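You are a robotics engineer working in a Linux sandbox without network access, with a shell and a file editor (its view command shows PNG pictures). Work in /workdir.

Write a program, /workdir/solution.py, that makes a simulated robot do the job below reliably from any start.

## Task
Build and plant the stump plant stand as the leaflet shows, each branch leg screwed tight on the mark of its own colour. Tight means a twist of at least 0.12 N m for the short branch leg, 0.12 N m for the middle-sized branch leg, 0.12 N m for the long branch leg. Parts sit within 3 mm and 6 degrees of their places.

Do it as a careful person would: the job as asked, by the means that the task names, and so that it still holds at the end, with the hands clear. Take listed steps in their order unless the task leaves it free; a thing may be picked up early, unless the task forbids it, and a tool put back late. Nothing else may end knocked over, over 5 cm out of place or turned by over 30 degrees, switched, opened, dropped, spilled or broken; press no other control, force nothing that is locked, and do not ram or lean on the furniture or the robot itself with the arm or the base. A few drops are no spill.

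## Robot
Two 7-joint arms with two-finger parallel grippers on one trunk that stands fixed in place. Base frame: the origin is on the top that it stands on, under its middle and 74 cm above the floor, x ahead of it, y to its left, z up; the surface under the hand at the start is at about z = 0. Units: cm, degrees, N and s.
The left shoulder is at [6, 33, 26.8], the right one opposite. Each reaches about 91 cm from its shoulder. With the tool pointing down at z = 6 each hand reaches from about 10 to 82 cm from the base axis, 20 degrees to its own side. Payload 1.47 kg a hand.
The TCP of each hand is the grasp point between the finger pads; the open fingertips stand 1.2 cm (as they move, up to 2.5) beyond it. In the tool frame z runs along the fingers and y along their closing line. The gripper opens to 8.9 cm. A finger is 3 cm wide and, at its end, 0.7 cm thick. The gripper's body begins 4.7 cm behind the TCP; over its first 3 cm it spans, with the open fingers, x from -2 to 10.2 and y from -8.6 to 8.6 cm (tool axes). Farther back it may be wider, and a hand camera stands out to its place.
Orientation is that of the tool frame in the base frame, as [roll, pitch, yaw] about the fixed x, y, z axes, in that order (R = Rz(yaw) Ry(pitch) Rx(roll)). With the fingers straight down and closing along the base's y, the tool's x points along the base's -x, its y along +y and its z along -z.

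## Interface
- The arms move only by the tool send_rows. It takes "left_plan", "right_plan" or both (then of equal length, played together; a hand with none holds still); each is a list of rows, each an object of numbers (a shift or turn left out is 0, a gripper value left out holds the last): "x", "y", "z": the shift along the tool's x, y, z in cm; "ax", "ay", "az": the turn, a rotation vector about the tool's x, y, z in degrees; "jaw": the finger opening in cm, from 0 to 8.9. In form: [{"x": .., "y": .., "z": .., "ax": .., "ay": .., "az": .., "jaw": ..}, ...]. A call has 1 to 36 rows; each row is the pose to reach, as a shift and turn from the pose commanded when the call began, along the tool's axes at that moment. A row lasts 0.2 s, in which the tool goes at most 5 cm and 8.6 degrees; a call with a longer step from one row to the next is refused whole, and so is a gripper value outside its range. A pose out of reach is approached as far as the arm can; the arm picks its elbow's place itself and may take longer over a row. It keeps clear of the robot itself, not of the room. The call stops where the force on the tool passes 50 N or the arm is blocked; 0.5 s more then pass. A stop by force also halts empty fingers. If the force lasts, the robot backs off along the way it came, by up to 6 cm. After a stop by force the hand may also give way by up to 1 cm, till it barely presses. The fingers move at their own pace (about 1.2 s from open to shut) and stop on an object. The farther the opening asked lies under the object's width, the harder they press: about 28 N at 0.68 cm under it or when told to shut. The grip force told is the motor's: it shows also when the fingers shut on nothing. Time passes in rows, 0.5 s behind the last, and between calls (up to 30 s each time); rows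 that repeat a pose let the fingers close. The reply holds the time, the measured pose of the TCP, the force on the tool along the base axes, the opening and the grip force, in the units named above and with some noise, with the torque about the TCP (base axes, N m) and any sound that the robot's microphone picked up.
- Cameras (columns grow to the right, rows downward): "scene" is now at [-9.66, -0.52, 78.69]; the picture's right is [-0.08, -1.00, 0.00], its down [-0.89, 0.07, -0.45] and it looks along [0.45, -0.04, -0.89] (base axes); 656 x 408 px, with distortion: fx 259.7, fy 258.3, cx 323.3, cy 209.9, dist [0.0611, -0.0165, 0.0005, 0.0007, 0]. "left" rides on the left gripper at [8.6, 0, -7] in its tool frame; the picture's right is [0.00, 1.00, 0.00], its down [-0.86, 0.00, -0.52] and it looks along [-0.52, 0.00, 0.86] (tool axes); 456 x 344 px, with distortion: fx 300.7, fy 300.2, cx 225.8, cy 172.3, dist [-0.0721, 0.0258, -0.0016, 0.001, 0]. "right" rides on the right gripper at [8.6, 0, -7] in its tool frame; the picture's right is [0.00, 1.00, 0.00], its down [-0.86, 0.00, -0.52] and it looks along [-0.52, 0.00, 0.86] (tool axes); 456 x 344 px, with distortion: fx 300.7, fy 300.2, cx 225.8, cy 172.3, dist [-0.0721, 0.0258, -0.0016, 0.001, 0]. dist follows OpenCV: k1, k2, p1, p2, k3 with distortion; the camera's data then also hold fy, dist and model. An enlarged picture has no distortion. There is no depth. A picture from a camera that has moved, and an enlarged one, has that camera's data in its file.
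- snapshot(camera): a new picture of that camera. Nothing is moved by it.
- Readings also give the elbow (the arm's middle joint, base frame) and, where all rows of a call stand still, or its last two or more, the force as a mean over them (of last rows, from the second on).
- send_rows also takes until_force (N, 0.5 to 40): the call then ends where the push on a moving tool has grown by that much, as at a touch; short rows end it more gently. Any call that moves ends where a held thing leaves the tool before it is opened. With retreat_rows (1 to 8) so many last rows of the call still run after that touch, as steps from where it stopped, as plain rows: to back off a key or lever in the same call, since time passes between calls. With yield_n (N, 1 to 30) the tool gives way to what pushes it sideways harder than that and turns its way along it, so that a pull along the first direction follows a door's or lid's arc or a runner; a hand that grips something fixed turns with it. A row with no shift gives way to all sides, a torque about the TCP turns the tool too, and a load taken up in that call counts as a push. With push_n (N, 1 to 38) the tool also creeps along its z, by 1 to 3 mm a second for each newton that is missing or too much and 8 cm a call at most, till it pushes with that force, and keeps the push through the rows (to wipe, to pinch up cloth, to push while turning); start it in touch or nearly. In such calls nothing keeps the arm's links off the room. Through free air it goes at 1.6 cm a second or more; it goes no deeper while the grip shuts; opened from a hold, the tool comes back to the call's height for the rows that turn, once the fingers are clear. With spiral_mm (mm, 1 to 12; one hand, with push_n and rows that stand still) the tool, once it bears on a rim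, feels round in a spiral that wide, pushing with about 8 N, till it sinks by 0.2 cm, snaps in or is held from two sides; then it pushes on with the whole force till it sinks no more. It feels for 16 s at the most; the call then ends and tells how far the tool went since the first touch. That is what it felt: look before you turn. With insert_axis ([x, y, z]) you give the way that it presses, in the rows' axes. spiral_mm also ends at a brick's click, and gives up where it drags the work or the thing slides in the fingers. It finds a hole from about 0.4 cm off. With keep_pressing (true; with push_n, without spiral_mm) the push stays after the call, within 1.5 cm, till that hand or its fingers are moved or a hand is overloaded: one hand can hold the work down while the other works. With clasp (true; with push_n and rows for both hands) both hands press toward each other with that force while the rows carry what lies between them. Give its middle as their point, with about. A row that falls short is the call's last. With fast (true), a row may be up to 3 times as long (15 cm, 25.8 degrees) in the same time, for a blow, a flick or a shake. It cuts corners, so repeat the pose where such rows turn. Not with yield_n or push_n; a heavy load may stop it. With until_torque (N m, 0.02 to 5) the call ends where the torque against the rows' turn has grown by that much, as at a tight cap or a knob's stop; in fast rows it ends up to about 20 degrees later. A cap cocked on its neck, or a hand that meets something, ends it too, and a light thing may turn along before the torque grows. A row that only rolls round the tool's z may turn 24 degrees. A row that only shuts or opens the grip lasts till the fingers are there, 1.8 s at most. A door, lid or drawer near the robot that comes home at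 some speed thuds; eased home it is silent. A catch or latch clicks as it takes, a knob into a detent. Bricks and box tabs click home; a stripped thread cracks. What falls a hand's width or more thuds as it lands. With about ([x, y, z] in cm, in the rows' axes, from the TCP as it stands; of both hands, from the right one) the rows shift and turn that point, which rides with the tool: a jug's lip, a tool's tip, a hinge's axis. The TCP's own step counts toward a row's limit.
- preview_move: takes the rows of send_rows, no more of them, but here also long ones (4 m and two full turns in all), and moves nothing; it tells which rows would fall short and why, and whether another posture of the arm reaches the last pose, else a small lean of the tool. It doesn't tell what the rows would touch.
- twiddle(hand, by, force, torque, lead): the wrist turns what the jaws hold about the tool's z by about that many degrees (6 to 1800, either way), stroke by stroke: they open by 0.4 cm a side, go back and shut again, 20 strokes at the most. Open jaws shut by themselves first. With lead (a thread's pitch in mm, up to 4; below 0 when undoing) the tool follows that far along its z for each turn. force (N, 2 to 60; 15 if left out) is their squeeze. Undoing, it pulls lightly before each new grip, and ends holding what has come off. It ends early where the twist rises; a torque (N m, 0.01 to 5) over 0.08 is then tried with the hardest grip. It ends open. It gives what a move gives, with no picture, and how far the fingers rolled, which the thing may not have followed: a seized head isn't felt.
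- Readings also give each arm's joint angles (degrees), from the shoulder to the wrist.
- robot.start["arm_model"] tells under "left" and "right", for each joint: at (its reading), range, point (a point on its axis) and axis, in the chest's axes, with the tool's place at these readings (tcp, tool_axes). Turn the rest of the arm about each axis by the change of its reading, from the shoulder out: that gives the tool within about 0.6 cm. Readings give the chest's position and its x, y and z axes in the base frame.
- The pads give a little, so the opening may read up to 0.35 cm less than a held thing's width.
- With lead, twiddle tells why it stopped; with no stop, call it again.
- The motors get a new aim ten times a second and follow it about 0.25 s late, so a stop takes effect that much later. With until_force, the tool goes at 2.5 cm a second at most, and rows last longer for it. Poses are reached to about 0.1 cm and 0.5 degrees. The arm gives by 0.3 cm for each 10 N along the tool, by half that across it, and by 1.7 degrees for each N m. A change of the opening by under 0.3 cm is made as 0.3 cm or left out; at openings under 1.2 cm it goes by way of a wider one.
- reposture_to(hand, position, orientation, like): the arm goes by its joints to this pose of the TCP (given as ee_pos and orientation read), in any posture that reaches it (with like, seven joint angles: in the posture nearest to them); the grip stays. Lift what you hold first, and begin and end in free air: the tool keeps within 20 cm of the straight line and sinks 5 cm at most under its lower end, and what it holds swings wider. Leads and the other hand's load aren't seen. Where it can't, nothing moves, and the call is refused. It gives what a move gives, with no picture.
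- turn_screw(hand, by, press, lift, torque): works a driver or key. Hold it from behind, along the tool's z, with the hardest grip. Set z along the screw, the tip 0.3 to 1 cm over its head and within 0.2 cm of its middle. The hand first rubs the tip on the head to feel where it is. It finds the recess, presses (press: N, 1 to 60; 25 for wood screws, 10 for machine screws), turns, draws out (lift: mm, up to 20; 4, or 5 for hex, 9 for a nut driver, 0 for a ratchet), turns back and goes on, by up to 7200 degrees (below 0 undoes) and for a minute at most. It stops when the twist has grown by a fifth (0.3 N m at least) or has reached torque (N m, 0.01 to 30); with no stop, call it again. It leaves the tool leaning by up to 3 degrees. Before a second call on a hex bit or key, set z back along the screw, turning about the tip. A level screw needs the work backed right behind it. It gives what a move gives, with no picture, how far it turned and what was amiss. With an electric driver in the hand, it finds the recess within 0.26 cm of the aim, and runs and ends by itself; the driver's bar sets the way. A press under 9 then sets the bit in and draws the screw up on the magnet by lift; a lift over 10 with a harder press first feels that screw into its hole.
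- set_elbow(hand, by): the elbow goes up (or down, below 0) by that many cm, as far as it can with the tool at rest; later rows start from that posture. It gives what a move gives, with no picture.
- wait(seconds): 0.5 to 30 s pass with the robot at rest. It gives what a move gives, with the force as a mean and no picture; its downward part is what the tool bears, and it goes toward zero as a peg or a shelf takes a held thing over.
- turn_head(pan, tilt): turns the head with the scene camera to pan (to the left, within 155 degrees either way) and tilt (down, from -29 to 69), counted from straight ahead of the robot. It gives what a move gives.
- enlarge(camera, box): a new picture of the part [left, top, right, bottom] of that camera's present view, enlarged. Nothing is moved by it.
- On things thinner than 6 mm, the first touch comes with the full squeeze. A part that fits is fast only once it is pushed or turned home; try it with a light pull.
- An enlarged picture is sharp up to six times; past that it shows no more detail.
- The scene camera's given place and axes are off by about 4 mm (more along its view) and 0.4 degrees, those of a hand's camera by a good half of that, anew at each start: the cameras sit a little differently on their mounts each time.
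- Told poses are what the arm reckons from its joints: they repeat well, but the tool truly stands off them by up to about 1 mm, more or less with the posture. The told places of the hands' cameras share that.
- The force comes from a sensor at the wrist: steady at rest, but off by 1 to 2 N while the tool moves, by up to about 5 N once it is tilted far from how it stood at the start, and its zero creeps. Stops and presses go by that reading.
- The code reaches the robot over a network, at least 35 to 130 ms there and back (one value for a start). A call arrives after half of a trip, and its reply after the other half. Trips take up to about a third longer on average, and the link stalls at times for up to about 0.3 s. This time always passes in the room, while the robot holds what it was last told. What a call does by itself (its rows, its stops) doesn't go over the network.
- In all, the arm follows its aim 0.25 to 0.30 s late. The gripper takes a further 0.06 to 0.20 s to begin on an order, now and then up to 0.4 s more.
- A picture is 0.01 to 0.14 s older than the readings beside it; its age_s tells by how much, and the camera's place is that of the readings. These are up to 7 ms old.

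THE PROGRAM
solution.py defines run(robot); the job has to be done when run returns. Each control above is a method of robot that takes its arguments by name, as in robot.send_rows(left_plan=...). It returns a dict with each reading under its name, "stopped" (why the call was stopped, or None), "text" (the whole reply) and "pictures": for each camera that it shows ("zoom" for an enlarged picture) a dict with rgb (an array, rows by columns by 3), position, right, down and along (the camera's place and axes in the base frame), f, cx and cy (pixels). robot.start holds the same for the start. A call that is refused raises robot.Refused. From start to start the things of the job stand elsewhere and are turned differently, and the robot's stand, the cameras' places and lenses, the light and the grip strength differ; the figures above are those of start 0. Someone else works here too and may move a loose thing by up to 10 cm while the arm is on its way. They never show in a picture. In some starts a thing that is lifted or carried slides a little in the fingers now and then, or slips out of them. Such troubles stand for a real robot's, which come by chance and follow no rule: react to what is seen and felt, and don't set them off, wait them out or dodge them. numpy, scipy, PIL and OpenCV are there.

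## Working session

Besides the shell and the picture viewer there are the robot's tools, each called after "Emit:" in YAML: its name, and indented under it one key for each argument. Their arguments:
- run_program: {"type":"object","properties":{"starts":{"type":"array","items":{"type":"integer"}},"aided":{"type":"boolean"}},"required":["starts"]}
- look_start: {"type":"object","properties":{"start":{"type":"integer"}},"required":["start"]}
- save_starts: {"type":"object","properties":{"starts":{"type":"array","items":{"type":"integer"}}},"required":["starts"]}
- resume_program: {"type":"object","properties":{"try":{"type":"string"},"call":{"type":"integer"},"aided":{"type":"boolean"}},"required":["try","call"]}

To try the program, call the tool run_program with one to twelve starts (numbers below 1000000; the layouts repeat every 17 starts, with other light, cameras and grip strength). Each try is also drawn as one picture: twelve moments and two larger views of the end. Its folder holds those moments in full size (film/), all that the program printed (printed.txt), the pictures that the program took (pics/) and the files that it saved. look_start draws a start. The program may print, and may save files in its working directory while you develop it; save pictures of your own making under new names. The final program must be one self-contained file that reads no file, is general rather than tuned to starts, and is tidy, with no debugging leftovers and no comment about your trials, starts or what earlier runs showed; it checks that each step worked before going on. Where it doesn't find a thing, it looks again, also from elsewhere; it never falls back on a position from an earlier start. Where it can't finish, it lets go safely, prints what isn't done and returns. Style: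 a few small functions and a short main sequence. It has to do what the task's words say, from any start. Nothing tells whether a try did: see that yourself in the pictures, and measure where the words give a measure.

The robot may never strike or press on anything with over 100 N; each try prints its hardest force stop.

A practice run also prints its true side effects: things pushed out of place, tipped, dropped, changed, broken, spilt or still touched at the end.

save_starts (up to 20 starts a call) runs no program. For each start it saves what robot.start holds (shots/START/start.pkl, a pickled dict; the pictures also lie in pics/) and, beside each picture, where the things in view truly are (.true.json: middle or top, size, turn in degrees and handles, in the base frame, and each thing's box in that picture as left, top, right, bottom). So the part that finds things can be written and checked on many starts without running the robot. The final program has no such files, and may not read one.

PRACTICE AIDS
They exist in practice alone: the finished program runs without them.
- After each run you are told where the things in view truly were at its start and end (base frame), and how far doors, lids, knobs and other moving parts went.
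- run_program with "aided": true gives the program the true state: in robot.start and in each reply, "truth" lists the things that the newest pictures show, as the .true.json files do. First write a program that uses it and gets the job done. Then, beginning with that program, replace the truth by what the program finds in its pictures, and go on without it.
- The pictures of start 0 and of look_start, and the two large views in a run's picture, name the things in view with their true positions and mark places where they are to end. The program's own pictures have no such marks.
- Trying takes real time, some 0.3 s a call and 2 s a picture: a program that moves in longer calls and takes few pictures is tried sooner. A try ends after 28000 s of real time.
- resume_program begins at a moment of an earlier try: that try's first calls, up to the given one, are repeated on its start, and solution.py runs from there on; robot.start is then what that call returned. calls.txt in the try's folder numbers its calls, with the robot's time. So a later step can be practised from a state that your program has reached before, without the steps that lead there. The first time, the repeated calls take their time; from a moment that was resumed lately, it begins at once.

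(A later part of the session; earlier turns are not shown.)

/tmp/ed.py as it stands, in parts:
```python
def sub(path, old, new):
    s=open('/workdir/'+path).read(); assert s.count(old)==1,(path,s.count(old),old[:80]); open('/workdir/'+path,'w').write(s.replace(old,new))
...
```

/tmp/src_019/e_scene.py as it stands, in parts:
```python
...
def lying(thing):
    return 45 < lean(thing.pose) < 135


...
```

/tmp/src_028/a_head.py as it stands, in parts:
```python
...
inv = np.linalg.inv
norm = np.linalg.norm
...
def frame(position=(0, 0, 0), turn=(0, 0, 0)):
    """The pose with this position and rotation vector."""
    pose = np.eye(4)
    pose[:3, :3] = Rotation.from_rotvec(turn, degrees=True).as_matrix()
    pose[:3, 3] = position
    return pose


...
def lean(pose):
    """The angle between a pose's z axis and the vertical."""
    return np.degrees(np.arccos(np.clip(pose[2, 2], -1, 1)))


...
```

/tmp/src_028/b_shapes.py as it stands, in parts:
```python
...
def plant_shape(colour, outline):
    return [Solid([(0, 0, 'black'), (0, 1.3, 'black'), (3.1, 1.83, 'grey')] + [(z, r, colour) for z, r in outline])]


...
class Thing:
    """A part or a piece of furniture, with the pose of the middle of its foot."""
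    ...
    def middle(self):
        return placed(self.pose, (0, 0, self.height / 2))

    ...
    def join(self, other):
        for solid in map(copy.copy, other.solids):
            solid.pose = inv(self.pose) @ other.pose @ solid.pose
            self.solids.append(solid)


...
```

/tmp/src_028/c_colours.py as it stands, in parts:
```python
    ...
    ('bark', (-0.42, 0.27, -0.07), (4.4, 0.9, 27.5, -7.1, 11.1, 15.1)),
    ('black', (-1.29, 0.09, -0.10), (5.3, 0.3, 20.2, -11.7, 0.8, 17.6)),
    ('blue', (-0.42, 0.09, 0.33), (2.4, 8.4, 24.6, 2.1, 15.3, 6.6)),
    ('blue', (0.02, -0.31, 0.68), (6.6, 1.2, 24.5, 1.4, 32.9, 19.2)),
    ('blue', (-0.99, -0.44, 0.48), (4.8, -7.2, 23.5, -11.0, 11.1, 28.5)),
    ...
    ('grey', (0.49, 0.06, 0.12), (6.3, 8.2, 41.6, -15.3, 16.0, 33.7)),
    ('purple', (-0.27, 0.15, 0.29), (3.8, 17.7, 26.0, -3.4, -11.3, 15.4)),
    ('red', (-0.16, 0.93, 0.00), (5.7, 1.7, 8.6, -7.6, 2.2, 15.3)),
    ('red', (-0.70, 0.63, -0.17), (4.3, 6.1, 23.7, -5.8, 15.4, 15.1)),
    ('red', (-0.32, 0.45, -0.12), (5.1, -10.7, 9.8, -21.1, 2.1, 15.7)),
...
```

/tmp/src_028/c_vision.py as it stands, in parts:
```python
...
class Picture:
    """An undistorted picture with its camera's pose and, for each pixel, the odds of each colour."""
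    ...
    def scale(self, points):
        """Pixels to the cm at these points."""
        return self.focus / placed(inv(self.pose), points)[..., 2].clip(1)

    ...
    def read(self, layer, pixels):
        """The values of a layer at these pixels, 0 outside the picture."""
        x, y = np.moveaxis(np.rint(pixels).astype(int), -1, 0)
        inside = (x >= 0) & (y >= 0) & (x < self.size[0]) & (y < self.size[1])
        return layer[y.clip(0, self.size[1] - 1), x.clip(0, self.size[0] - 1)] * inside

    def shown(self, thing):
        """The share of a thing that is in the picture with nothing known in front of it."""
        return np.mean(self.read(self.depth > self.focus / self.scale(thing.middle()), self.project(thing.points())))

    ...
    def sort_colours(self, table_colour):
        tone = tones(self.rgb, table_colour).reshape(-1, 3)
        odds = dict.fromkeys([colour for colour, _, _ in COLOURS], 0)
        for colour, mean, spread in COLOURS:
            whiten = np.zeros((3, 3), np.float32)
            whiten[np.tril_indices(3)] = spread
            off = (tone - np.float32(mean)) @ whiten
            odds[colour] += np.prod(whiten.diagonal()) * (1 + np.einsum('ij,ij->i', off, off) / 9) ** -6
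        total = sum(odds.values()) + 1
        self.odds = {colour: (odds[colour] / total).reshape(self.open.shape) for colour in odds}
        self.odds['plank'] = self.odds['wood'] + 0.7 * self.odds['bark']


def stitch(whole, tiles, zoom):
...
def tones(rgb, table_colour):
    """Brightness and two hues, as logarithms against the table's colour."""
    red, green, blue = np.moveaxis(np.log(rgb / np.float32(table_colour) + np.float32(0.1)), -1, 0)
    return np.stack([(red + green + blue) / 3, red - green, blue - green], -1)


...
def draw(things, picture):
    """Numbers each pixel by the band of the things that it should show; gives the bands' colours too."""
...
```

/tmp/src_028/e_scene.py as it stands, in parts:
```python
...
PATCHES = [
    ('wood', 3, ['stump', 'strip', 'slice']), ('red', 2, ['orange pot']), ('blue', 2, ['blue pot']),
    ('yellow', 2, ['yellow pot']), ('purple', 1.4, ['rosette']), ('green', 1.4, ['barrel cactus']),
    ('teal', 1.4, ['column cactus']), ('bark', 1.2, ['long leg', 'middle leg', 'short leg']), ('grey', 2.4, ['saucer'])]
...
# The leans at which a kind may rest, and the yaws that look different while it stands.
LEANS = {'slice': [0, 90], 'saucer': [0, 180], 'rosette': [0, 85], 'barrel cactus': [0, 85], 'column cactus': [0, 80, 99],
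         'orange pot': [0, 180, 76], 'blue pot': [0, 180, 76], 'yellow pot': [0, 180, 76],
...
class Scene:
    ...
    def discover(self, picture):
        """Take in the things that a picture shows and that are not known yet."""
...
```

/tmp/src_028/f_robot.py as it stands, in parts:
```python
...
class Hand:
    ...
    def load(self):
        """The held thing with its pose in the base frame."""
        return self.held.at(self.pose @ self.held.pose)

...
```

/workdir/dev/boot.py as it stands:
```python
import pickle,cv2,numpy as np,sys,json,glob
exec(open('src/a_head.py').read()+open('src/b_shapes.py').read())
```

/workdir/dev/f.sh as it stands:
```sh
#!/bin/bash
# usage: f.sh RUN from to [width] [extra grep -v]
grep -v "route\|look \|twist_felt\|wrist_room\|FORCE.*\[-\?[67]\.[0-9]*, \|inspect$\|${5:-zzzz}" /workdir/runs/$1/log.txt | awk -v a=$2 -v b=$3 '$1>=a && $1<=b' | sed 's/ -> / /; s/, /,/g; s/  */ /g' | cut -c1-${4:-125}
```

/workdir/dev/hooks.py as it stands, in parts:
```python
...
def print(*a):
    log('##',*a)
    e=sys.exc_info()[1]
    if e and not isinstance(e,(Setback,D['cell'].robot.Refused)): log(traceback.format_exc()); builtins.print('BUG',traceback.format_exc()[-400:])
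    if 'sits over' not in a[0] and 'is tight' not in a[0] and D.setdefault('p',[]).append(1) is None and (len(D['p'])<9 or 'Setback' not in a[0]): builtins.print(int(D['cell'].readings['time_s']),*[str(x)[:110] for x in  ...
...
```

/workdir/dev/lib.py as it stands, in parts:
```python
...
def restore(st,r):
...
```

View /tmp/m.png

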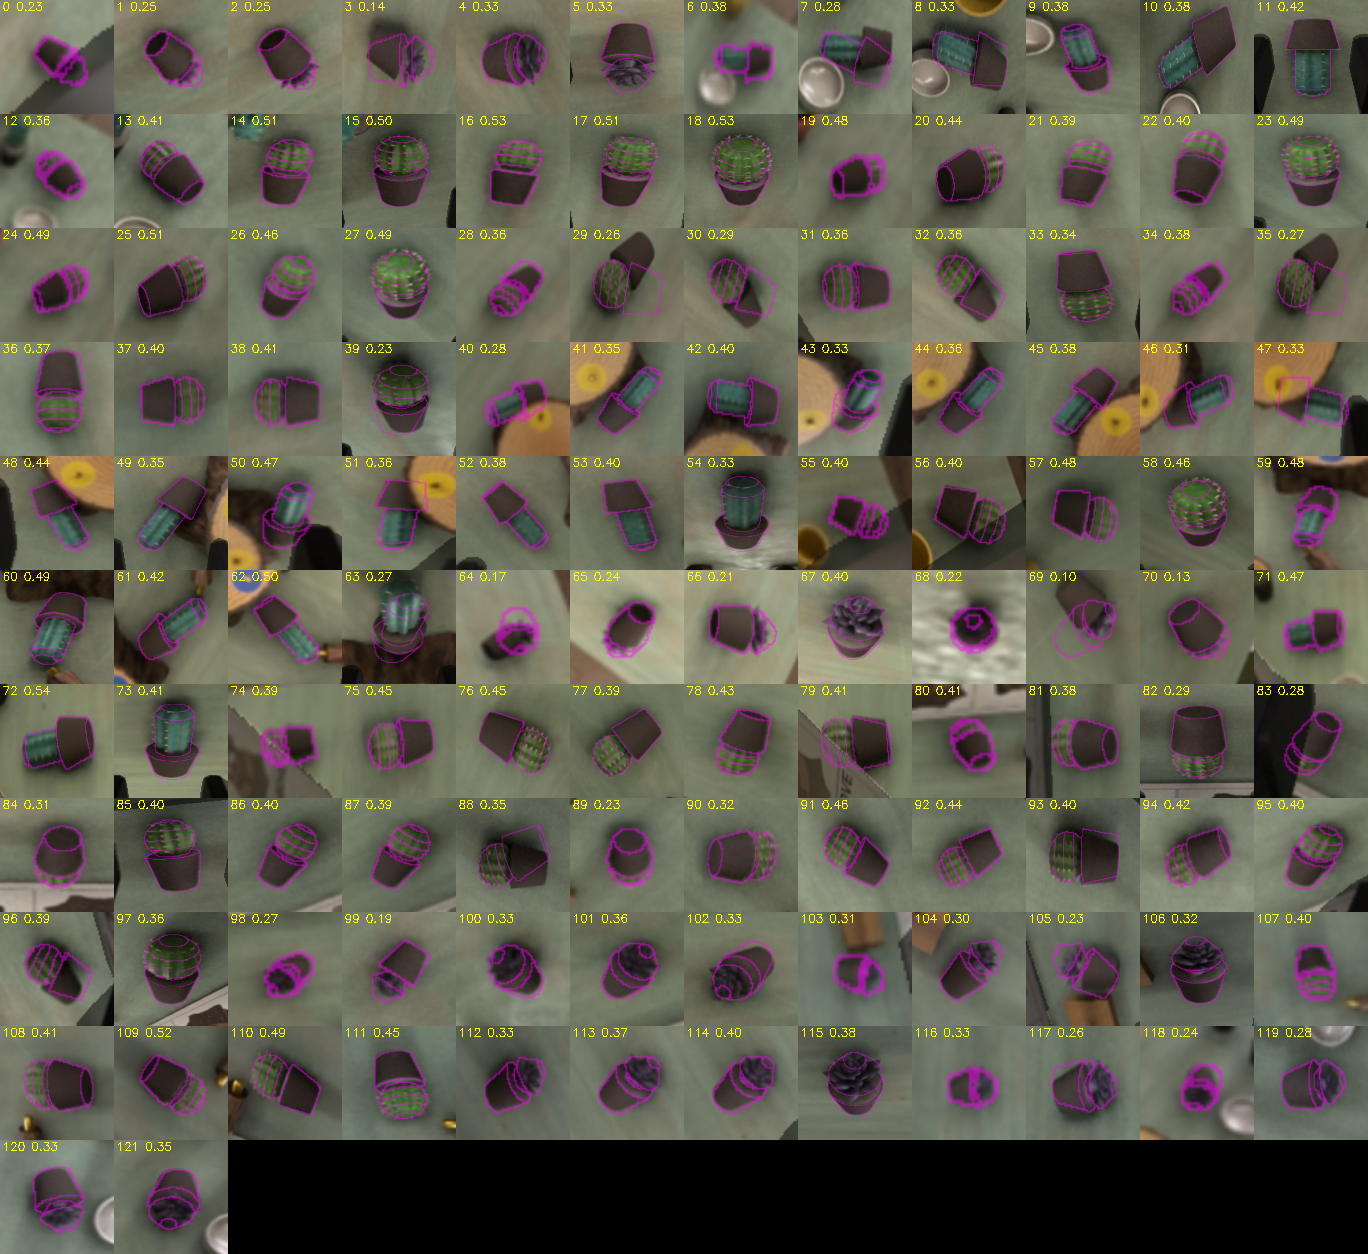

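```bash
cd /workdir && cat > /tmp/t52.py <<'E'
exec(open('/workdir/dev/lib.py').read())
S=pickle.load(open('/tmp/lying2.pkl','rb')); T=[];PU=[]
bad={29,30,32,35,47,51,64,69,88,96,43,46,63,7,40,102,105,93}
acc={}; accp={}
for i,(run,k,kind,t,pose,pd,ref,cam) in enumerate(S):
    if i in bad: continue
    P=Picture.__new__(Picture); P.__dict__.update(pd)
    b,c=draw([Thing(kind,pose)],P); e=max(3,int(.35*P.scale(pose[:3,3]))|1)
    m=cv2.erode(((c=='black')[b]&P.open).astype(np.uint8),np.ones((e,e)))>0
    if m.sum()>10:
        x=tones(P.rgb,ref)[m]; T.append(x[np.random.default_rng(0).choice(len(x),100)])
        for kk in P.odds: acc[kk]=acc.get(kk,0)+P.odds[kk][m].mean()
    m=cv2.erode(((c=='purple')[b]&P.open).astype(np.uint8),np.ones((e,e)))>0
    if m.sum()>10:
        x=tones(P.rgb,ref)[m]; PU.append(x[np.random.default_rng(0).choice(len(x),100)])
        for kk in P.odds: accp[kk]=accp.get(kk,0)+P.odds[kk][m].mean()
print({k:round(float(v/len(T)),2) for k,v in acc.items()}); print({k:round(float(v/len(PU)),2) for k,v in accp.items()})
for X in (T,PU):
    X=np.vstack(X); print(X.mean(0).round(2),X.std(0).round(3)); print(np.percentile(X,[5,25,50,75,95],axis=0).round(2))
    W=np.linalg.cholesky(inv(np.cov(X.T))); print(W[np.tril_indices(3)].round(1))
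pickle.dump((np.vstack(T),np.vstack(PU)),open('/tmp/plug.pkl','wb'))
E
python3 /tmp/t52.py; cat dev/colfit.py | head -60; cat dev/coleval.py | head -40; cat dev/t_det.py | head -50
```

```text
{'bark': 0.28, 'black': 0.1, 'blue': 0.08, 'green': 0.0, 'grey': 0.51, 'purple': 0.0, 'red': 0.01, 'table': 0.02, 'teal': 0.0, 'wood': 0.0, 'yellow': 0.01, 'plank': 0.2}
{'bark': 0.01, 'black': 0.02, 'blue': 0.21, 'green': 0.0, 'grey': 0.16, 'purple': 0.55, 'red': 0.0, 'table': 0.05, 'teal': 0.0, 'wood': 0.0, 'yellow': 0.01, 'plank': 0.0}
[-0.64  0.17  0.03] [0.225 0.042 0.048]
[[-1.03  0.08 -0.06]
 [-0.77  0.15  0.01]
 [-0.62  0.18  0.04]
 [-0.48  0.19  0.06]
 [-0.34  0.22  0.09]]
[  6.2  14.3  26.1 -21.7  -9.   20.9]
[-0.55  0.14  0.21] [0.325 0.063 0.1  ]
[[-1.06  0.02  0.03]
 [-0.78  0.1   0.13]
 [-0.57  0.15  0.23]
 [-0.34  0.18  0.3 ]
 [ 0.03  0.22  0.34]]
[  4.2  25.3  29.7  -9.8 -15.9  10. ]
import pickle,numpy as np,sys
MERGE={'plank':'wood','steel':'grey','paper':'grey','grit':'grey','ochre':'gold','brass':'gold'}; S={}; rng=np.random.default_rng(0)
for f in sys.argv[1:]:
    for k,v in pickle.load(open(f,'rb')).items():
        if k!='floor' and len(v): S.setdefault(MERGE.get(k,k),[]).append(v[rng.permutation(len(v))[:(3000 if k=='paper' else 40000 if k=='table' else 10000)]])
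OUT={'stain':'table','shade':'table','gold':'yellow','navy':'blue','orange':'red'}
K={'table':1,'stain':1,'blue':2,'grey':3,'gold':2,'navy':2,'orange':2,'white':2,'wood':2,'bark':2}
out='\n# The mean tone of each colour, in one or more shades, and the factors that whiten its spread.\nCOLOURS = [\n'
FLOOR=np.diag([.12,.018,.02])**2
v=np.vstack(S['table']); S['stain']=[v[(v[:,1]>0.025)&(v[:,1]<.2)&(v[:,0]>-.25)&(v[:,2]<.04)]]; S['shade']=[v[(v[:,0]<-.25)&(v[:,1]<.05)]]; print(len(v),len(S['stain'][0]),len(S['shade'][0]))
for k in sorted(S,key=lambda k:OUT.get(k,k)):
    v=np.vstack(S[k]).astype(float); n=K.get(k,1); order=np.argsort(v[:,0]); parts=np.array_split(order,n)
    ms=[np.median(v[p],0) for p in parts]; Cs=[np.diag((1.48*np.median(np.abs(v[p]-m),0))**2)+FLOOR for p,m in zip(parts,ms)]
    for i in range(30):
        d=np.array([np.einsum('ij,jk,ik->i',v-m,np.linalg.inv(C),v-m) for m,C in zip(ms,Cs)])
        p=np.array([(1+dd/9)**-6/np.sqrt(np.linalg.det(C)) for dd,C in zip(d,Cs)]); r=p/(p.sum(0)+(.3 if k=='table' else 2))
        for j in range(n):
            w=r[j]*12/(9+d[j]); ms[j]=w@v/w.sum(); Cs[j]=((v-ms[j]).T*w)@(v-ms[j])/r[j].sum()+FLOOR*.6
    for m,C,rr in zip(ms,Cs,r):
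        W=np.linalg.cholesky(np.linalg.inv(C))
        out+="    ('%s', (%s), (%s)),\n"%(OUT.get(k,k),', '.join('%.2f'%x for x in m),', '.join('%.1f'%x for x in W[np.tril_indices(3)]))
out=out.replace('-0.00','0.00').replace('-0.0,','0.0,')+']\n'; print(out); open('src/c_colours.py','w').write(out)
exec(open('/workdir/dev/lib.py').read())
D=pickle.load(open(sys.argv[1],'rb')); R={}
for (own,col,run,sc),v in D.items():
    if len(v)<60: continue
    P=Picture.__new__(Picture); b,rg,bg=v.T; g=b-(rg+bg)/3; P.rgb=(np.exp(np.c_[g+rg,g,g+bg])-.1).astype(np.float32)[None]; P.open=np.ones((1,len(v)),bool); P.sort_colours(np.ones(3))
    R.setdefault((own,col),[]).append((float(P.odds[col].mean()),max((o.mean(),k) for k,o in P.odds.items() if k not in(col,'plank'))[1]))
for k,v in sorted(R.items()):
    v.sort(); print('%-28s n=%2d  min %.2f(%s) p25 %.2f(%s) med %.2f'%(' '.join(k),len(v),*v[0],*v[len(v)//4],v[len(v)//2][0]))
exec(open('dev/lib.py').read())
vis=[]
for s in map(int,sys.argv[1:]):
    t0=time.time(); st,o,things=truths(s); S=Scene()
    W,ref=prep(st,*o['wide']); S.furnish([prep(st,*o[k],ref)[0] for k in('pan45','pan-60')]+[W])
    P,_=prep(st,stitch(o['wide'][0],[o[k][0] for k in o if 'tile' in k],3),o['wide'][1],ref)
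    leaf=S.furniture[1]; P.open[cv2.dilate(draw([leaf],P)[0],np.ones((9,9)))>0]=0; t1=time.time()
    S.discover(P); log=[]; errs=[]
    for t in S.things():
        c=[x for x in things if x.kind==t.kind and norm(x.middle()[:2]-t.middle()[:2])<2.5]; tr=t.trust if t.kind!='stump' else S.stump.trust
        if not c: log.append(f'FALSE {t.kind} {tr:.2f} {t.middle().round()}')
        else:
            errs.append(norm(c[0].middle()-t.middle())); dz=t.middle()[2]-c[0].middle()[2]
            ang=np.degrees(np.arccos(np.clip(c[0].pose[:3,2]@t.pose[:3,2],-1,1)))
            if ang>12 or tr<.55 or abs(dz)>.3: log.append(f'{t.kind} {tr:.2f} ang {ang:.0f} dz {dz:.1f}')
            things.remove(c[0])
    print(s,f'{t1-t0:.0f}+{time.time()-t1:.0f}s err {max(errs):.1f}',log,'missed',[t.kind for t in things if t.kind!='leaflet'],flush=True)
    im=overlay(P,S.things()); c=P.project(np.array([t.middle() for t in S.things()])).mean(0).astype(int); x,y=max(0,c[0]-500),max(0,c[1]-350); vis.append(cv2.resize(im[y:y+700,x:x+1000],(800,560)))
mosaic(vis[:4],2)
```

```bash
cd /workdir && ls -la data | head -40; ls /tmp/*.pkl; sed -n 1,40p dev/train2.py; sed -n 1,25p dev/train0.py
```

```text
total 204612
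drwxr-xr-x  2 agent agent     4096 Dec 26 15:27 .
drwxr-xr-x 10 agent agent     4096 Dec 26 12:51 ..
-rw-r--r--  1 agent agent 10205544 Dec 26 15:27 hand020.pkl
-rw-r--r--  1 agent agent     6412 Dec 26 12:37 leaf.pkl
-rw-r--r--  1 agent agent     2876 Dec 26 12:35 mounts.pkl
-rw-r--r--  1 agent agent 11494759 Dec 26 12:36 survey0.pkl
-rw-r--r--  1 agent agent 11494699 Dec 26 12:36 survey1.pkl
-rw-r--r--  1 agent agent 11495083 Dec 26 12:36 survey10.pkl
-rw-r--r--  1 agent agent 11490024 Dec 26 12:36 survey11.pkl
-rw-r--r--  1 agent agent 11494931 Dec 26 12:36 survey12.pkl
-rw-r--r--  1 agent agent 11494693 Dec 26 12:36 survey13.pkl
-rw-r--r--  1 agent agent 11494936 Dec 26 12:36 survey14.pkl
-rw-r--r--  1 agent agent 11495002 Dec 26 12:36 survey15.pkl
-rw-r--r--  1 agent agent 11494680 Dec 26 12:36 survey16.pkl
-rw-r--r--  1 agent agent 11493345 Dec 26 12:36 survey2.pkl
-rw-r--r--  1 agent agent 11494905 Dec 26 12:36 survey3.pkl
-rw-r--r--  1 agent agent 11494559 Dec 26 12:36 survey4.pkl
-rw-r--r--  1 agent agent 11493248 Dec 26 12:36 survey5.pkl
-rw-r--r--  1 agent agent 11494928 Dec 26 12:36 survey6.pkl
-rw-r--r--  1 agent agent 11494966 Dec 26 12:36 survey7.pkl
-rw-r--r--  1 agent agent 11495029 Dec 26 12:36 survey8.pkl
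-rw-r--r--  1 agent agent 11494989 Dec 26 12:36 survey9.pkl
-rw-r--r--  1 agent agent   805861 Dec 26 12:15 tones0.pkl
-rw-r--r--  1 agent agent  3043092 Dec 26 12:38 tones1.pkl
/tmp/lying.pkl
/tmp/lying2.pkl
/tmp/o18_0.pkl
/tmp/o18_1.pkl
/tmp/o5_17.pkl
/tmp/o5_23.pkl
/tmp/o6_17.pkl
/tmp/o6_23.pkl
/tmp/plug.pkl
exec(open('/workdir/dev/lib.py').read())
# per-class tone samples from hand pictures of finished runs
S={}; rng=np.random.default_rng(0)
for run in sys.argv[2:]:
    st,L=load_run(run); seen={}
    for r in L:
        if r['by'] not in('examine','pick_up','mount','inspect','confirm','survey') or r['readings']['time_s']>1100: continue
        if r['by']=='mount' and any(r['held']): continue
        c,P,d=restore(st,r); th=[]
        for t in c.scene.loose:
            if P.shown(t)>.9 and P.scale(t.middle())>(9 if r['camera']!='scene' else 0) and t.trust>.45:
                u=track(t,P,1)
                if u.trust>.42: th.append(u)
        if c.scene.stump and r['by']!='survey': th+=[t for t in c.scene.built() if placed(inv(P.pose),t.middle())[2]>3]
        if not th: continue
        rest=[t for t in c.scene.loose if not any(norm(t.middle()-u.middle())<1.5 for u in th) and placed(inv(P.pose),t.middle())[2]>3]
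        b,cols=draw(th+rest,P); owner=['table']+[t.kind for t in th for so in t.solids for _ in so.colours]; T=tones(P.rgb,c.table_colours[r['camera']])
        ok=(cv2.morphologyEx(b,cv2.MORPH_GRADIENT,np.ones((5,5) if r['camera']!='scene' else (3,3)))==0)&(cv2.erode(P.open.astype(np.uint8),np.ones((9,9)))>0)
        for k in np.unique(b[ok]):
            if k>=len(owner): continue
            m=ok&(b==k)
            if k==0:
                g=P.at_height(np.argwhere(m)[:,::-1],0); v=T[m][(c.scene.inland(g)>3)&(cv2.dilate(b,np.ones((9,9)))[m]==0)]
            else: v=T[m]
            if cols[k] in('rough','room') or not len(v): continue
            S.setdefault((owner[k].split()[-1] if 'cactus' not in owner[k] else owner[k],str(cols[k]),run,r['camera']=='scene'),[]).append(v[rng.permutation(len(v))[:max(5,min(len(v)//5,300))]])
pickle.dump({k:np.vstack(v) for k,v in S.items()},open(sys.argv[1],'wb'))
# bootstrap colour statistics from the survey tiles
import pickle,cv2,numpy as np,sys,json,glob
exec(''.join(open(f'src/{n}.py').read() for n in('a_head','b_shapes','c_vision')))
NAMES={'stump foot':'stump','log slice':'slice','pot saucer':'saucer','orange thumb pot':'orange pot','blue thumb pot':'blue pot','yellow thumb pot':'yellow pot','rosette succulent':'rosette','barrel cactus':'barrel cactus','column cactus':'column cactus','short branch leg':'short leg','middle-sized branch leg':'middle leg','long branch leg':'long leg','plant stand leaflet':'leaflet','peg strip':'strip'}
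def from_truth(t):
    k=NAMES[t['name']]; h=max(s.points[...,2].max() for s in SHAPES[k])
    if t['tilt']>45: T=frame(t['centre'],(0,0,t['yaw']))@frame(turn=(0,t['tilt'],0))@frame((0,0,-h/2))
    else: T=frame([*t['centre'][:2],t['foot_top_z'][0]],(0,0,t['yaw']))
    return Thing(k,T)
def truths(s):
    st,o=pickle.load(open(f'data/survey{s}.pkl','rb')); out=[]
    for tr in [st.get('truth',[])]+[r['truth'] for p,r in o.values()]:
        for t in tr:
            if t['name'] in NAMES:
                th=from_truth(t)
                if not any(x.kind==th.kind and apart(x.pose,th.pose)<1 for x in out): out.append(th)
    if not any(t.kind=='strip' for t in out):
        L=[t for t in out if t.kind=='long leg'][0]; out.append(Thing('strip',L.pose@frame((6,0,-1.2))))
    return st,o,out
if __name__=='__main__':
  S={}; vis=[]
  for s in range(17):
    st,o,things=truths(s)
    w=o['wide'][0]; P=Picture(w); g=np.mgrid[10:46:1,-25:26:1].reshape(2,-1).T; px=P.project(np.c_[g,0*g[:,0]]).astype(int)
    ref=np.median(P.rgb[px[:,1],px[:,0]],0); print(s,len(things),ref.round())
```

```bash
cd /workdir && python3 dev/coleval.py data/hand020.pkl > /tmp/c0.txt
python3 - <<'E'
import re
s=open('/workdir/src/c_colours.py').read()
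s=s.replace("    ('black', (-1.29, 0.09, -0.10), (5.3, 0.3, 20.2, -11.7, 0.8, 17.6)),\n","    ('black', (-1.29, 0.09, -0.10), (5.3, 0.3, 20.2, -11.7, 0.8, 17.6)),\n    ('black', (-0.64, 0.18, 0.04), (5.5, 10.0, 26.0, -19.0, -6.0, 21.0)),\n")
s=s.replace("    ('purple', (-0.27, 0.15, 0.29), (3.8, 17.7, 26.0, -3.4, -11.3, 15.4)),\n","    ('purple', (-0.27, 0.15, 0.29), (3.8, 17.7, 26.0, -3.4, -11.3, 15.4)),\n    ('purple', (-0.75, 0.12, 0.17), (4.6, 15.0, 26.0, -10.0, -13.0, 14.0)),\n")
open('/workdir/src/c_colours.py','w').write(s)
E
python3 dev/coleval.py data/hand020.pkl > /tmp/c1.txt; paste <(cut -c1-80 /tmp/c0.txt) <(cut -c34-90 /tmp/c1.txt) | column -t | cut -c1-170
cat > /tmp/t53.py <<'E'
exec(open('/workdir/dev/lib.py').read())
for v in pickle.load(open('/tmp/plug.pkl','rb')):
    P=Picture.__new__(Picture); b,rg,bg=v.T; g=b-(rg+bg)/3; P.rgb=(np.exp(np.c_[g+rg,g,g+bg])-.1).astype(np.float32)[None]; P.open=np.ones((1,len(v)),bool); P.sort_colours(np.ones(3))
    print({k:round(float(o.mean()),2) for k,o in P.odds.items()})
E
python3 /tmp/t53.py
```

```text
{'bark': 0.07, 'black': 0.74, 'blue': 0.01, 'green': 0.0, 'grey': 0.16, 'purple': 0.01, 'red': 0.0, 'table': 0.02, 'teal': 0.0, 'wood': 0.0, 'yellow': 0.0, 'plank': 0.05}
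{'bark': 0.0, 'black': 0.02, 'blue': 0.09, 'green': 0.0, 'grey': 0.11, 'purple': 0.73, 'red': 0.0, 'table': 0.05, 'teal': 0.0, 'wood': 0.0, 'yellow': 0.0, 'plank': 0.0}bash: column: command not found
```

```bash
cd /workdir && paste <(cut -c1-80 /tmp/c0.txt) <(cut -c34-90 /tmp/c1.txt) | sed 's/  */ /g' | cut -c1-170
```

```text
barrel cactus black n=10 min 0.39(grey) p25 0.78(grey) med 0.89	 min 0.32(grey) p25 0.81(bark) med 0.90
barrel cactus green n=13 min 0.95(table) p25 0.97(yellow) med 0.98	 min 0.95(table) p25 0.97(yellow) med 0.98
barrel cactus grey n= 8 min 0.60(black) p25 0.66(black) med 0.79	 min 0.42(black) p25 0.48(black) med 0.56
column cactus black n=11 min 0.43(grey) p25 0.70(grey) med 0.78	 min 0.30(purple) p25 0.56(purple) med 0.83
column cactus grey n=12 min 0.69(yellow) p25 0.87(bark) med 0.89	 min 0.40(black) p25 0.70(black) med 0.78
column cactus teal n=17 min 0.82(table) p25 0.83(table) med 0.84	 min 0.82(table) p25 0.83(table) med 0.84
leg bark n=21 min 0.63(red) p25 0.68(red) med 0.73	 min 0.61(red) p25 0.66(red) med 0.72
leg blue n= 1 min 0.85(yellow) p25 0.85(yellow) med 0.85	 min 0.84(yellow) p25 0.84(yellow) med 0.84
leg red n= 3 min 0.94(bark) p25 0.94(bark) med 0.98	 min 0.94(bark) p25 0.94(bark) med 0.98
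leg yellow n=15 min 0.85(bark) p25 0.89(bark) med 0.91	 min 0.85(bark) p25 0.89(bark) med 0.91
pot blue n=18 min 0.82(grey) p25 0.89(table) med 0.93	 min 0.82(purple) p25 0.88(table) med 0.93
pot red n=17 min 0.78(bark) p25 0.85(bark) med 0.88	 min 0.78(bark) p25 0.85(bark) med 0.88
pot yellow n=16 min 0.72(wood) p25 0.92(wood) med 0.96	 min 0.72(wood) p25 0.92(wood) med 0.96
rosette black n=13 min 0.66(grey) p25 0.79(grey) med 0.85	 min 0.53(purple) p25 0.79(grey) med 0.85
rosette grey n=13 min 0.44(black) p25 0.75(blue) med 0.79	 min 0.18(black) p25 0.49(purple) med 0.54
rosette purple n=18 min 0.68(blue) p25 0.73(blue) med 0.76	 min 0.75(blue) p25 0.78(grey) med 0.80
saucer grey n=22 min 0.82(table) p25 0.89(table) med 0.94	 min 0.81(table) p25 0.88(bark) med 0.92
slice bark n=23 min 0.48(black) p25 0.67(grey) med 0.72	 min 0.44(black) p25 0.65(red) med 0.71
slice wood n=23 min 0.76(grey) p25 0.89(bark) med 0.95	 min 0.76(grey) p25 0.89(bark) med 0.95
strip plank n=19 min 0.82(wood) p25 0.84(wood) med 0.88	 min 0.82(wood) p25 0.84(wood) med 0.88
stump bark n=12 min 0.78(red) p25 0.79(black) med 0.81	 min 0.71(black) p25 0.74(black) med 0.76
stump blue n=11 min 0.84(purple) p25 0.97(yellow) med 0.99	 min 0.84(purple) p25 0.97(yellow) med 0.99
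stump red n= 1 min 1.00(bark) p25 1.00(bark) med 1.00	 min 1.00(bark) p25 1.00(bark) med 1.00
stump wood n=12 min 0.78(bark) p25 0.84(bark) med 0.88	 min 0.78(bark) p25 0.84(bark) med 0.88
stump yellow n=11 min 0.46(wood) p25 0.87(bark) med 0.96	 min 0.46(wood) p25 0.87(bark) med 0.96
table table n=23 min 0.88(wood) p25 0.91(grey) med 0.94	 min 0.88(wood) p25 0.91(grey) med 0.93
```

```bash
cd /workdir && sed -i "s/'black'/'soil'/g" src/*.py dev/lib.py && python3 - <<'E'
exec(open('/tmp/ed.py').read())
sub('src/b_shapes.py',"(3.1, 1.83, 'grey')]","(3.1, 1.83, 'grit')]")
sub('src/c_vision.py',"        self.odds['plank'] = self.odds['wood'] + 0.7 * self.odds['bark']\n","        self.odds['plank'] = self.odds['wood'] + 0.7 * self.odds['bark']\n        self.odds['grit'] = self.odds['grey'] + 0.8 * self.odds['soil']\n")
sub('src/e_scene.py',"'rosette': [0, 85], 'barrel cactus': [0, 85], 'column cactus': [0, 80, 99],","'rosette': [0, 80, 180], 'barrel cactus': [0, 80, 98], 'column cactus': [0, 80, 99],")
s=open('/workdir/src/c_colours.py').read().split('\n')
head=[l for l in s if not l.startswith("    ('")]; rows=sorted([l for l in s if l.startswith("    ('")],key=lambda l:l.split(',')[0])
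open('/workdir/src/c_colours.py','w').write('\n'.join(head[:3]+rows+head[3:]))
E
cat src/c_colours.py | head -5; cat > /tmp/t54.py <<'E'
exec(open('/workdir/dev/lib.py').read())
S=pickle.load(open('/tmp/lying.pkl','rb')); res={}; ims=[]
for i,(run,k,kind,t,r,st) in enumerate(S):
    if i%2!=int(sys.argv[1]): continue
    r=dict(r,loose=[x for x in r['loose'] if x[0]!=kind])
    c,P,d=restore(st,r); s=c.scene; s.lost.add(kind)
    m=Thing(kind,frame(t['centre'])@frame((0,0,-3)))
    if P.shown(m)<.6: continue
    keep=PATCHES[:]; PATCHES[:]=[p for p in keep if kind in p[2]]; s.discover(P); PATCHES[:]=keep
    f=[x for x in s.loose if x.kind==kind]; f.sort(key=lambda x:-x.trust)
    if f: 
        x=f[0]; e=norm(x.middle()-t['centre']); txt='%.2f%s'%(x.trust,'' if e<(2 if r['camera']=='scene' else 1) and abs(lean(x.pose)-t['tilt'])<8 else '!(e%.1f L%.0f)'%(e,lean(x.pose)))
    else: txt='-'
    res.setdefault((run[-7:],kind[:6],t['tilt'],tuple(np.round(t['centre'][:2]).astype(int).tolist())),[]).append(('S' if r['camera']=='scene' else '')+txt)
for k,v in res.items(): print(*k,*v)
E
(OMP_NUM_THREADS=1 python3 /tmp/t54.py 0 > /tmp/a0.txt &  OMP_NUM_THREADS=1 python3 /tmp/t54.py 1 > /tmp/a1.txt; wait); sort /tmp/a0.txt /tmp/a1.txt
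```

```text
# The mean tone of each colour, in one or more shades, and the factors that whiten its spread.
COLOURS = [
    ('bark', (-0.79, 0.20, -0.12), (4.6, -5.9, 16.8, -13.9, 7.5, 18.5)),
    ('bark', (-0.42, 0.27, -0.07), (4.4, 0.9, 27.5, -7.1, 11.1, 15.1)),
_start0 barrel 95 (41, -48) 0.69
_start0 barrel 95 (41, -48) 0.81 0.60!(e0.5 L80)
_start0 barrel 96 (49, -42) S0.52 0.76
_start0 barrel 96 (49, -42) S0.57 0.68
_start0 column 100 (53, -39) S0.52 0.68 0.67
_start0 column 100 (53, -39) S0.65 0.61 0.73
_start0 rosett 80 (24, -43) 0.58 0.47 0.61
_start0 rosett 80 (24, -43) S- 0.58 0.58
_start1 barrel 80 (49, -40) S0.60 0.62
_start1 barrel 80 (49, -40) S0.60 0.64
_start1 barrel 96 (40, -36) S0.51 0.72 0.43
_start1 barrel 96 (40, -36) S0.53!(e1.4 L80) 0.65 0.66
_start1 barrel 99 (41, -35) S0.50 0.59!(e0.3 L80) 0.72
_start1 barrel 99 (41, -35) S0.53!(e1.5 L80) 0.56!(e0.6 L80) 0.63
_start1 barrel 99 (49, -38) S0.60 0.73
_start1 barrel 99 (49, -38) S0.61 0.73 0.67
_start1 column 100 (48, -12) 0.74
_start1 column 100 (48, -12) 0.74 0.47
_start1 column 80 (44, -14) 0.61!(e0.3 L99) 0.39 0.61
_start1 column 80 (44, -14) S0.35 0.63!(e0.3 L99) 0.63
_start1 column 80 (45, -13) 0.43!(e3.2 L99) 0.63 0.58
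_start1 column 80 (45, -13) 0.51!(e0.3 L99) 0.64 0.64
_start2 rosett 80 (14, -53) 0.38 0.53
_start2 rosett 80 (14, -53) 0.48
_start4 barrel 80 (74, 33) 0.71!(e0.2 L98) 0.77 S0.65
_start4 barrel 80 (74, 33) S0.49 0.74 0.73
_start4 column 100 (67, 18) S0.61!(e1.1 L80) 0.60
_start4 column 100 (67, 18) S0.77
_start6 barrel 99 (44, -30) 0.62 0.59 0.65
_start6 barrel 99 (44, -30) 0.63 0.68 0.67
_start6 barrel 99 (46, -33) 0.68 0.57 0.56
_start6 barrel 99 (46, -33) 0.70 0.69 0.43!(e0.9 L80)
_start6 barrel 99 (46, -42) 0.69 0.65 0.67
_start6 barrel 99 (46, -42) S0.60 0.64 -
_start6 rosett 80 (42, -45) 0.57 S0.63
_start6 rosett 80 (42, -45) S0.51 0.50 0.54
_start8 barrel 96 (26, -13) 0.65 0.75 S0.69
_start8 barrel 96 (26, -13) S0.54!(e1.1 L80) 0.76
_start8 rosett 80 (43, -16) 0.52 0.53
_start8 rosett 80 (43, -16) S0.45 0.45
_start8 rosett 80 (53, 22) 0.62 0.65 S0.44
_start8 rosett 80 (53, 22) 0.65 0.49 S0.52
_start9 rosett 80 (49, -33) 0.47 S0.59
_start9 rosett 80 (49, -33) S0.43 0.59
start11 barrel 80 (31, -53) S0.48!(e0.2 L98) 0.76
start11 barrel 80 (31, -53) S0.58 0.56
start11 rosett 179 (25, -16) 0.48!(e11.6 L180) - S-
start11 rosett 179 (25, -16) S- -
start13 column 80 (30, -4) S0.66 0.77
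start13 column 80 (30, -4) S0.68 0.67 0.57
start13 rosett 80 (55, -31) - 0.46
start13 rosett 80 (55, -31) S- 0.48
```

```bash
cd /workdir && dev/f.sh 028_start1 356 660 140 "peer\|follow_leaf\|locate_stand\|survey\|admit\|review"; echo; dev/f.sh 028_start6 769 1170 140 "peer\|follow_leaf\|locate_stand\|survey\|admit\|review"
```

```text
 356.4 lose barrel 0.00 [47,-34] L28 z9.9 advance
 356.4 ## DROP barrel cactus [47.07,-33.65,13.38]
 363.5 ## LIES [([48.8,-37.5,1.8],99)]
 382.5 pick_up barrel 0.36 [49,-37] L85 right cost 6.8 tilt 20 w 4.9
 403.4 scrutinise barrel 0.44 [49,-38] L85 err [0.25,-0.41,0.04] lean 85/99 dyaw 82.9
 412.5 close_on seeming [0.43,0.0,-0.27] [0.42,-0.0] err [0.05,-0.62,0.05] lean 85/99 dyaw 87.9
 414.2 STOP call 251 send_rows stopped in row 3 (right hand): the held thing left the tool; the commanded pose is now the measured one
 414.2 lose barrel 0.00 [49,-38] L85 z7.0 act
 414.2 ## Setback: the barrel cactus slipped out of the fingers.
 437.0 pick_up barrel 0.49 [49,-40] L85 right cost 6.7 tilt 20 w 4.9
 452.0 scrutinise barrel 0.42 [49,-40] L85 err [0.1,-0.14,0.04] lean 85/80 dyaw -85.1
 461.0 close_on seeming [-0.27,-0.01,0.33] [1.53,0.0] err [0.02,-0.13,0.04] lean 85/80 dyaw -85.1
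 462.7 pick_up w 3.55
 462.7 REFUSED reposture_to it found no way there; nothing moved
 467.0 swing right True 1 [-32.0,18.0,-1.0,121.0,34.0,74.0,-53.0] [-34.0,18.0,1.0,121.0,33.0,74.0,-53.0]
 469.8 swing right True 1 [-46.0,24.0,-1.0,120.0,47.0,89.0,-152.0] [-47.0,24.0,1.0,120.0,47.0,88.0,-151.0]
 469.8 load moved [0.1,0.02,-0.01] [-1.16,-0.0] w 3.55 err [-0.02,-0.15,0.07] lean 0/6
 472.3 STOP call 286 send_rows stopped in row 5 (right hand): the held thing left the tool; the commanded pose is now the measured one
 472.3 lose barrel 0.00 [44,-41] z3.3 act
 472.3 ## Setback: the barrel cactus slipped out of the fingers.
 502.6 pick_up barrel 0.40 [41,-35] L85 left cost 10.4 tilt -33 w 4.9
 522.5 scrutinise barrel 0.30 [41,-35] L85 err [-0.05,0.14,0.04] lean 85/99 dyaw 85.5
 532.9 close_on seeming [-0.07,-0.05,0.15] [7.83,0.0] err [-0.09,0.12,-0.01] lean 85/99 dyaw 85.4
 534.5 STOP call 322 send_rows stopped in row 3 (left hand): the held thing left the tool; the commanded pose is now the measured one
 534.5 lose barrel 0.00 [41,-35] L85 z6.9 act
 534.5 ## Setback: the barrel cactus slipped out of the fingers.
 566.7 pick_up barrel 0.38 [40,-34] right cost 2.5 tilt -0 w 4.9
 572.6 scrutinise barrel 0.22 [39,-36] err [-0.96,-0.06,1.4] lean 0/96
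 572.6 lose barrel 0.22 [39,-36] examine
 586.0 pick_up barrel 0.38 [40,-36] L85 right cost 10.3 tilt 20 w 4.9
 602.0 scrutinise barrel 0.32 [40,-36] L85 err [-0.03,0.22,0.04] lean 85/96 dyaw 77.7
 610.4 close_on seeming [0.44,0.0,-0.94] [-1.64,-0.0] err [-0.11,0.2,0.06] lean 85/95 dyaw 79.8
 611.9 pick_up w 3.55
 620.4 load moved [0.49,0.0,-0.29] [0.45,-0.0] w 3.55 err [0.09,0.0,0.22] lean 0/10 ADOPT [0.17,0.0] err [0.01,-0.14,0.15] lean 0/10
 628.8 touch_down 0.33 off [0.0,-0.03] [0.0,0.1,0.7]
 631.4 release barrel 0.60 [41,-38] z0.3 tilt -65
 631.4 pick_up barrel 0.60 [41,-38] right cost 1.5 tilt -0 w 4.9
 633.9 scrutinise barrel 0.52 [41,-38] err [0.11,-0.02,0.01] lean 0/0
 645.5 close_on seeming [0.2,0.02,-0.25] [-0.85,-0.0] err [0.18,0.02,0.01] lean 1/0
 647.0 pick_up w 3.19
 647.0 ## GOT barrel cactus 1 after 291 err [0.15,0.01,0.01] lean 1/0
 650.8 load moved [-0.03,0.0,-0.02] [-0.79,-0.0] w 3.19 err [0.14,0.05,-0.01] lean 1/0
 659.7 touch_down 0.0 off [-0.03,0.04] [-0.1,-0.1,0.3]

 776.5 ## LIES [([46.4,-41.5,1.8],99)]
 814.2 pick_up barrel 0.36 [47,-42] L85 right cost 17.6 tilt -0 w 4.9
 833.0 scrutinise barrel 0.26 [46,-41] L85 err [-0.01,0.01,0.04] lean 85/99 dyaw -86.9
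 833.0 lose barrel 0.26 [46,-41] L85 examine
 865.6 pick_up barrel 0.41 [50,-41] L85 right cost 7.0 tilt 20 w 4.9
 886.2 propped barrel 0.19 [50,-41] L85 => barrel 0.19 [49,-42] L113 z0.5
 886.2 scrutinise barrel 0.19 [50,-41] L85 err [3.79,0.29,0.04] lean 85/99 dyaw -79.4
 886.2 lose barrel 0.19 [50,-41] L85 examine
 909.3 pick_up barrel 0.32 [46,-42] L85 right cost 18.5 tilt -20 w 4.9
 917.3 scrutinise barrel 0.36 [46,-42] L85 err [0.06,-0.08,0.04] lean 85/99 dyaw -87.7
 927.2 close_on seeming [0.21,0.01,-0.23] [1.67,0.0] err [0.07,-0.01,0.05] lean 85/99 dyaw -86.7
 928.6 pick_up w 3.17
 932.7 load moved [0.23,0.0,-0.4] [-6.02,-0.0] w 3.17 err [-0.01,0.17,0.03] lean 85/99 dyaw -86.3 ADOPT [-0.23,0.0] err [0.02,0.1,0.24] lean
 941.3 touch_down 0.22 off [0.02,-0.0] [0.0,0.4,-0.1]
 943.8 release barrel 0.60 [44,-30] L85 tilt -20
 943.8 lose barrel 0.60 [44,-30] L85 set_down
 964.2 pick_up barrel 0.35 [44,-30] L85 left cost 7.2 tilt -50 w 4.9
 979.0 scrutinise barrel 0.37 [43,-28] err [-1.14,1.62,1.4] lean 0/99
 983.7 pick_up barrel 0.42 [43,-29] right cost 1.8 tilt -0 w 4.9
 996.8 scrutinise barrel 0.36 [45,-30] L85 err [0.66,0.53,0.04] lean 85/99 dyaw -56.9
1018.4 pick_up barrel 0.39 [44,-30] L85 right cost 9.3 tilt -50 w 4.9
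1029.2 scrutinise barrel 0.38 [43,-29] err [-1.07,1.53,1.4] lean 0/99
1059.0 shove barrel 0.49 [43,-28]
1076.0 lose barrel 0.49 [43,-28] shove
1082.7 pick_up barrel 0.56 [45,-31] right cost 1.2 tilt -0 w 4.9
1087.3 scrutinise barrel 0.34 [46,-33] L85 err [0.21,0.2,0.04] lean 85/99 dyaw -84.5
1114.2 pick_up barrel 0.34 [46,-33] L85 right cost 9.4 tilt 33 w 4.9
1128.8 scrutinise barrel 0.35 [45,-32] L85 err [-0.21,0.37,0.04] lean 85/99 dyaw -89.3
1137.2 close_on seeming [0.54,0.0,-0.61] [-0.12,0.0] err [-0.2,0.39,0.05] lean 85/99 dyaw -89.3
1138.6 pick_up w 3.28
1138.6 REFUSED reposture_to it found no way there; nothing moved
1142.1 swing right True 1 [25.0,3.0,2.0,140.0,-49.0,59.0,43.0] [14.0,3.0,13.0,140.0,-49.0,60.0,43.0]
1144.9 swing right True 1 [37.0,11.0,-1.0,132.0,-47.0,74.0,145.0] [33.0,11.0,3.0,132.0,-48.0,75.0,146.0]
1144.9 load moved [0.11,-0.01,-0.04] [0.09,-0.0] w 3.28 err [0.04,0.03,0.44] lean 0/14
1151.6 touch_down 0.64 off [-0.09,0.04] [0.7,0.1,-0.8]
1154.1 release barrel 0.60 [44,-30] z0.6 tilt -52
1154.1 pick_up barrel 0.60 [44,-30] right cost 2.9 tilt -0 w 4.9
1156.2 scrutinise barrel 0.54 [44,-29] err [0.01,0.06,-0.0] lean 0/0
1164.3 close_on seeming [0.22,0.0,-0.34] [-1.25,-0.0] err [0.01,0.05,0.01] lean 0/0
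1165.9 pick_up w 3.2
1165.9 ## GOT barrel cactus 1 after 397 err [0.06,0.03,-0.02] lean 0/0
1168.0 load moved [-0.02,0.01,0.04] [-0.22,-0.0] w 3.2 err [0.03,0.06,0.05] lean 0/0
```

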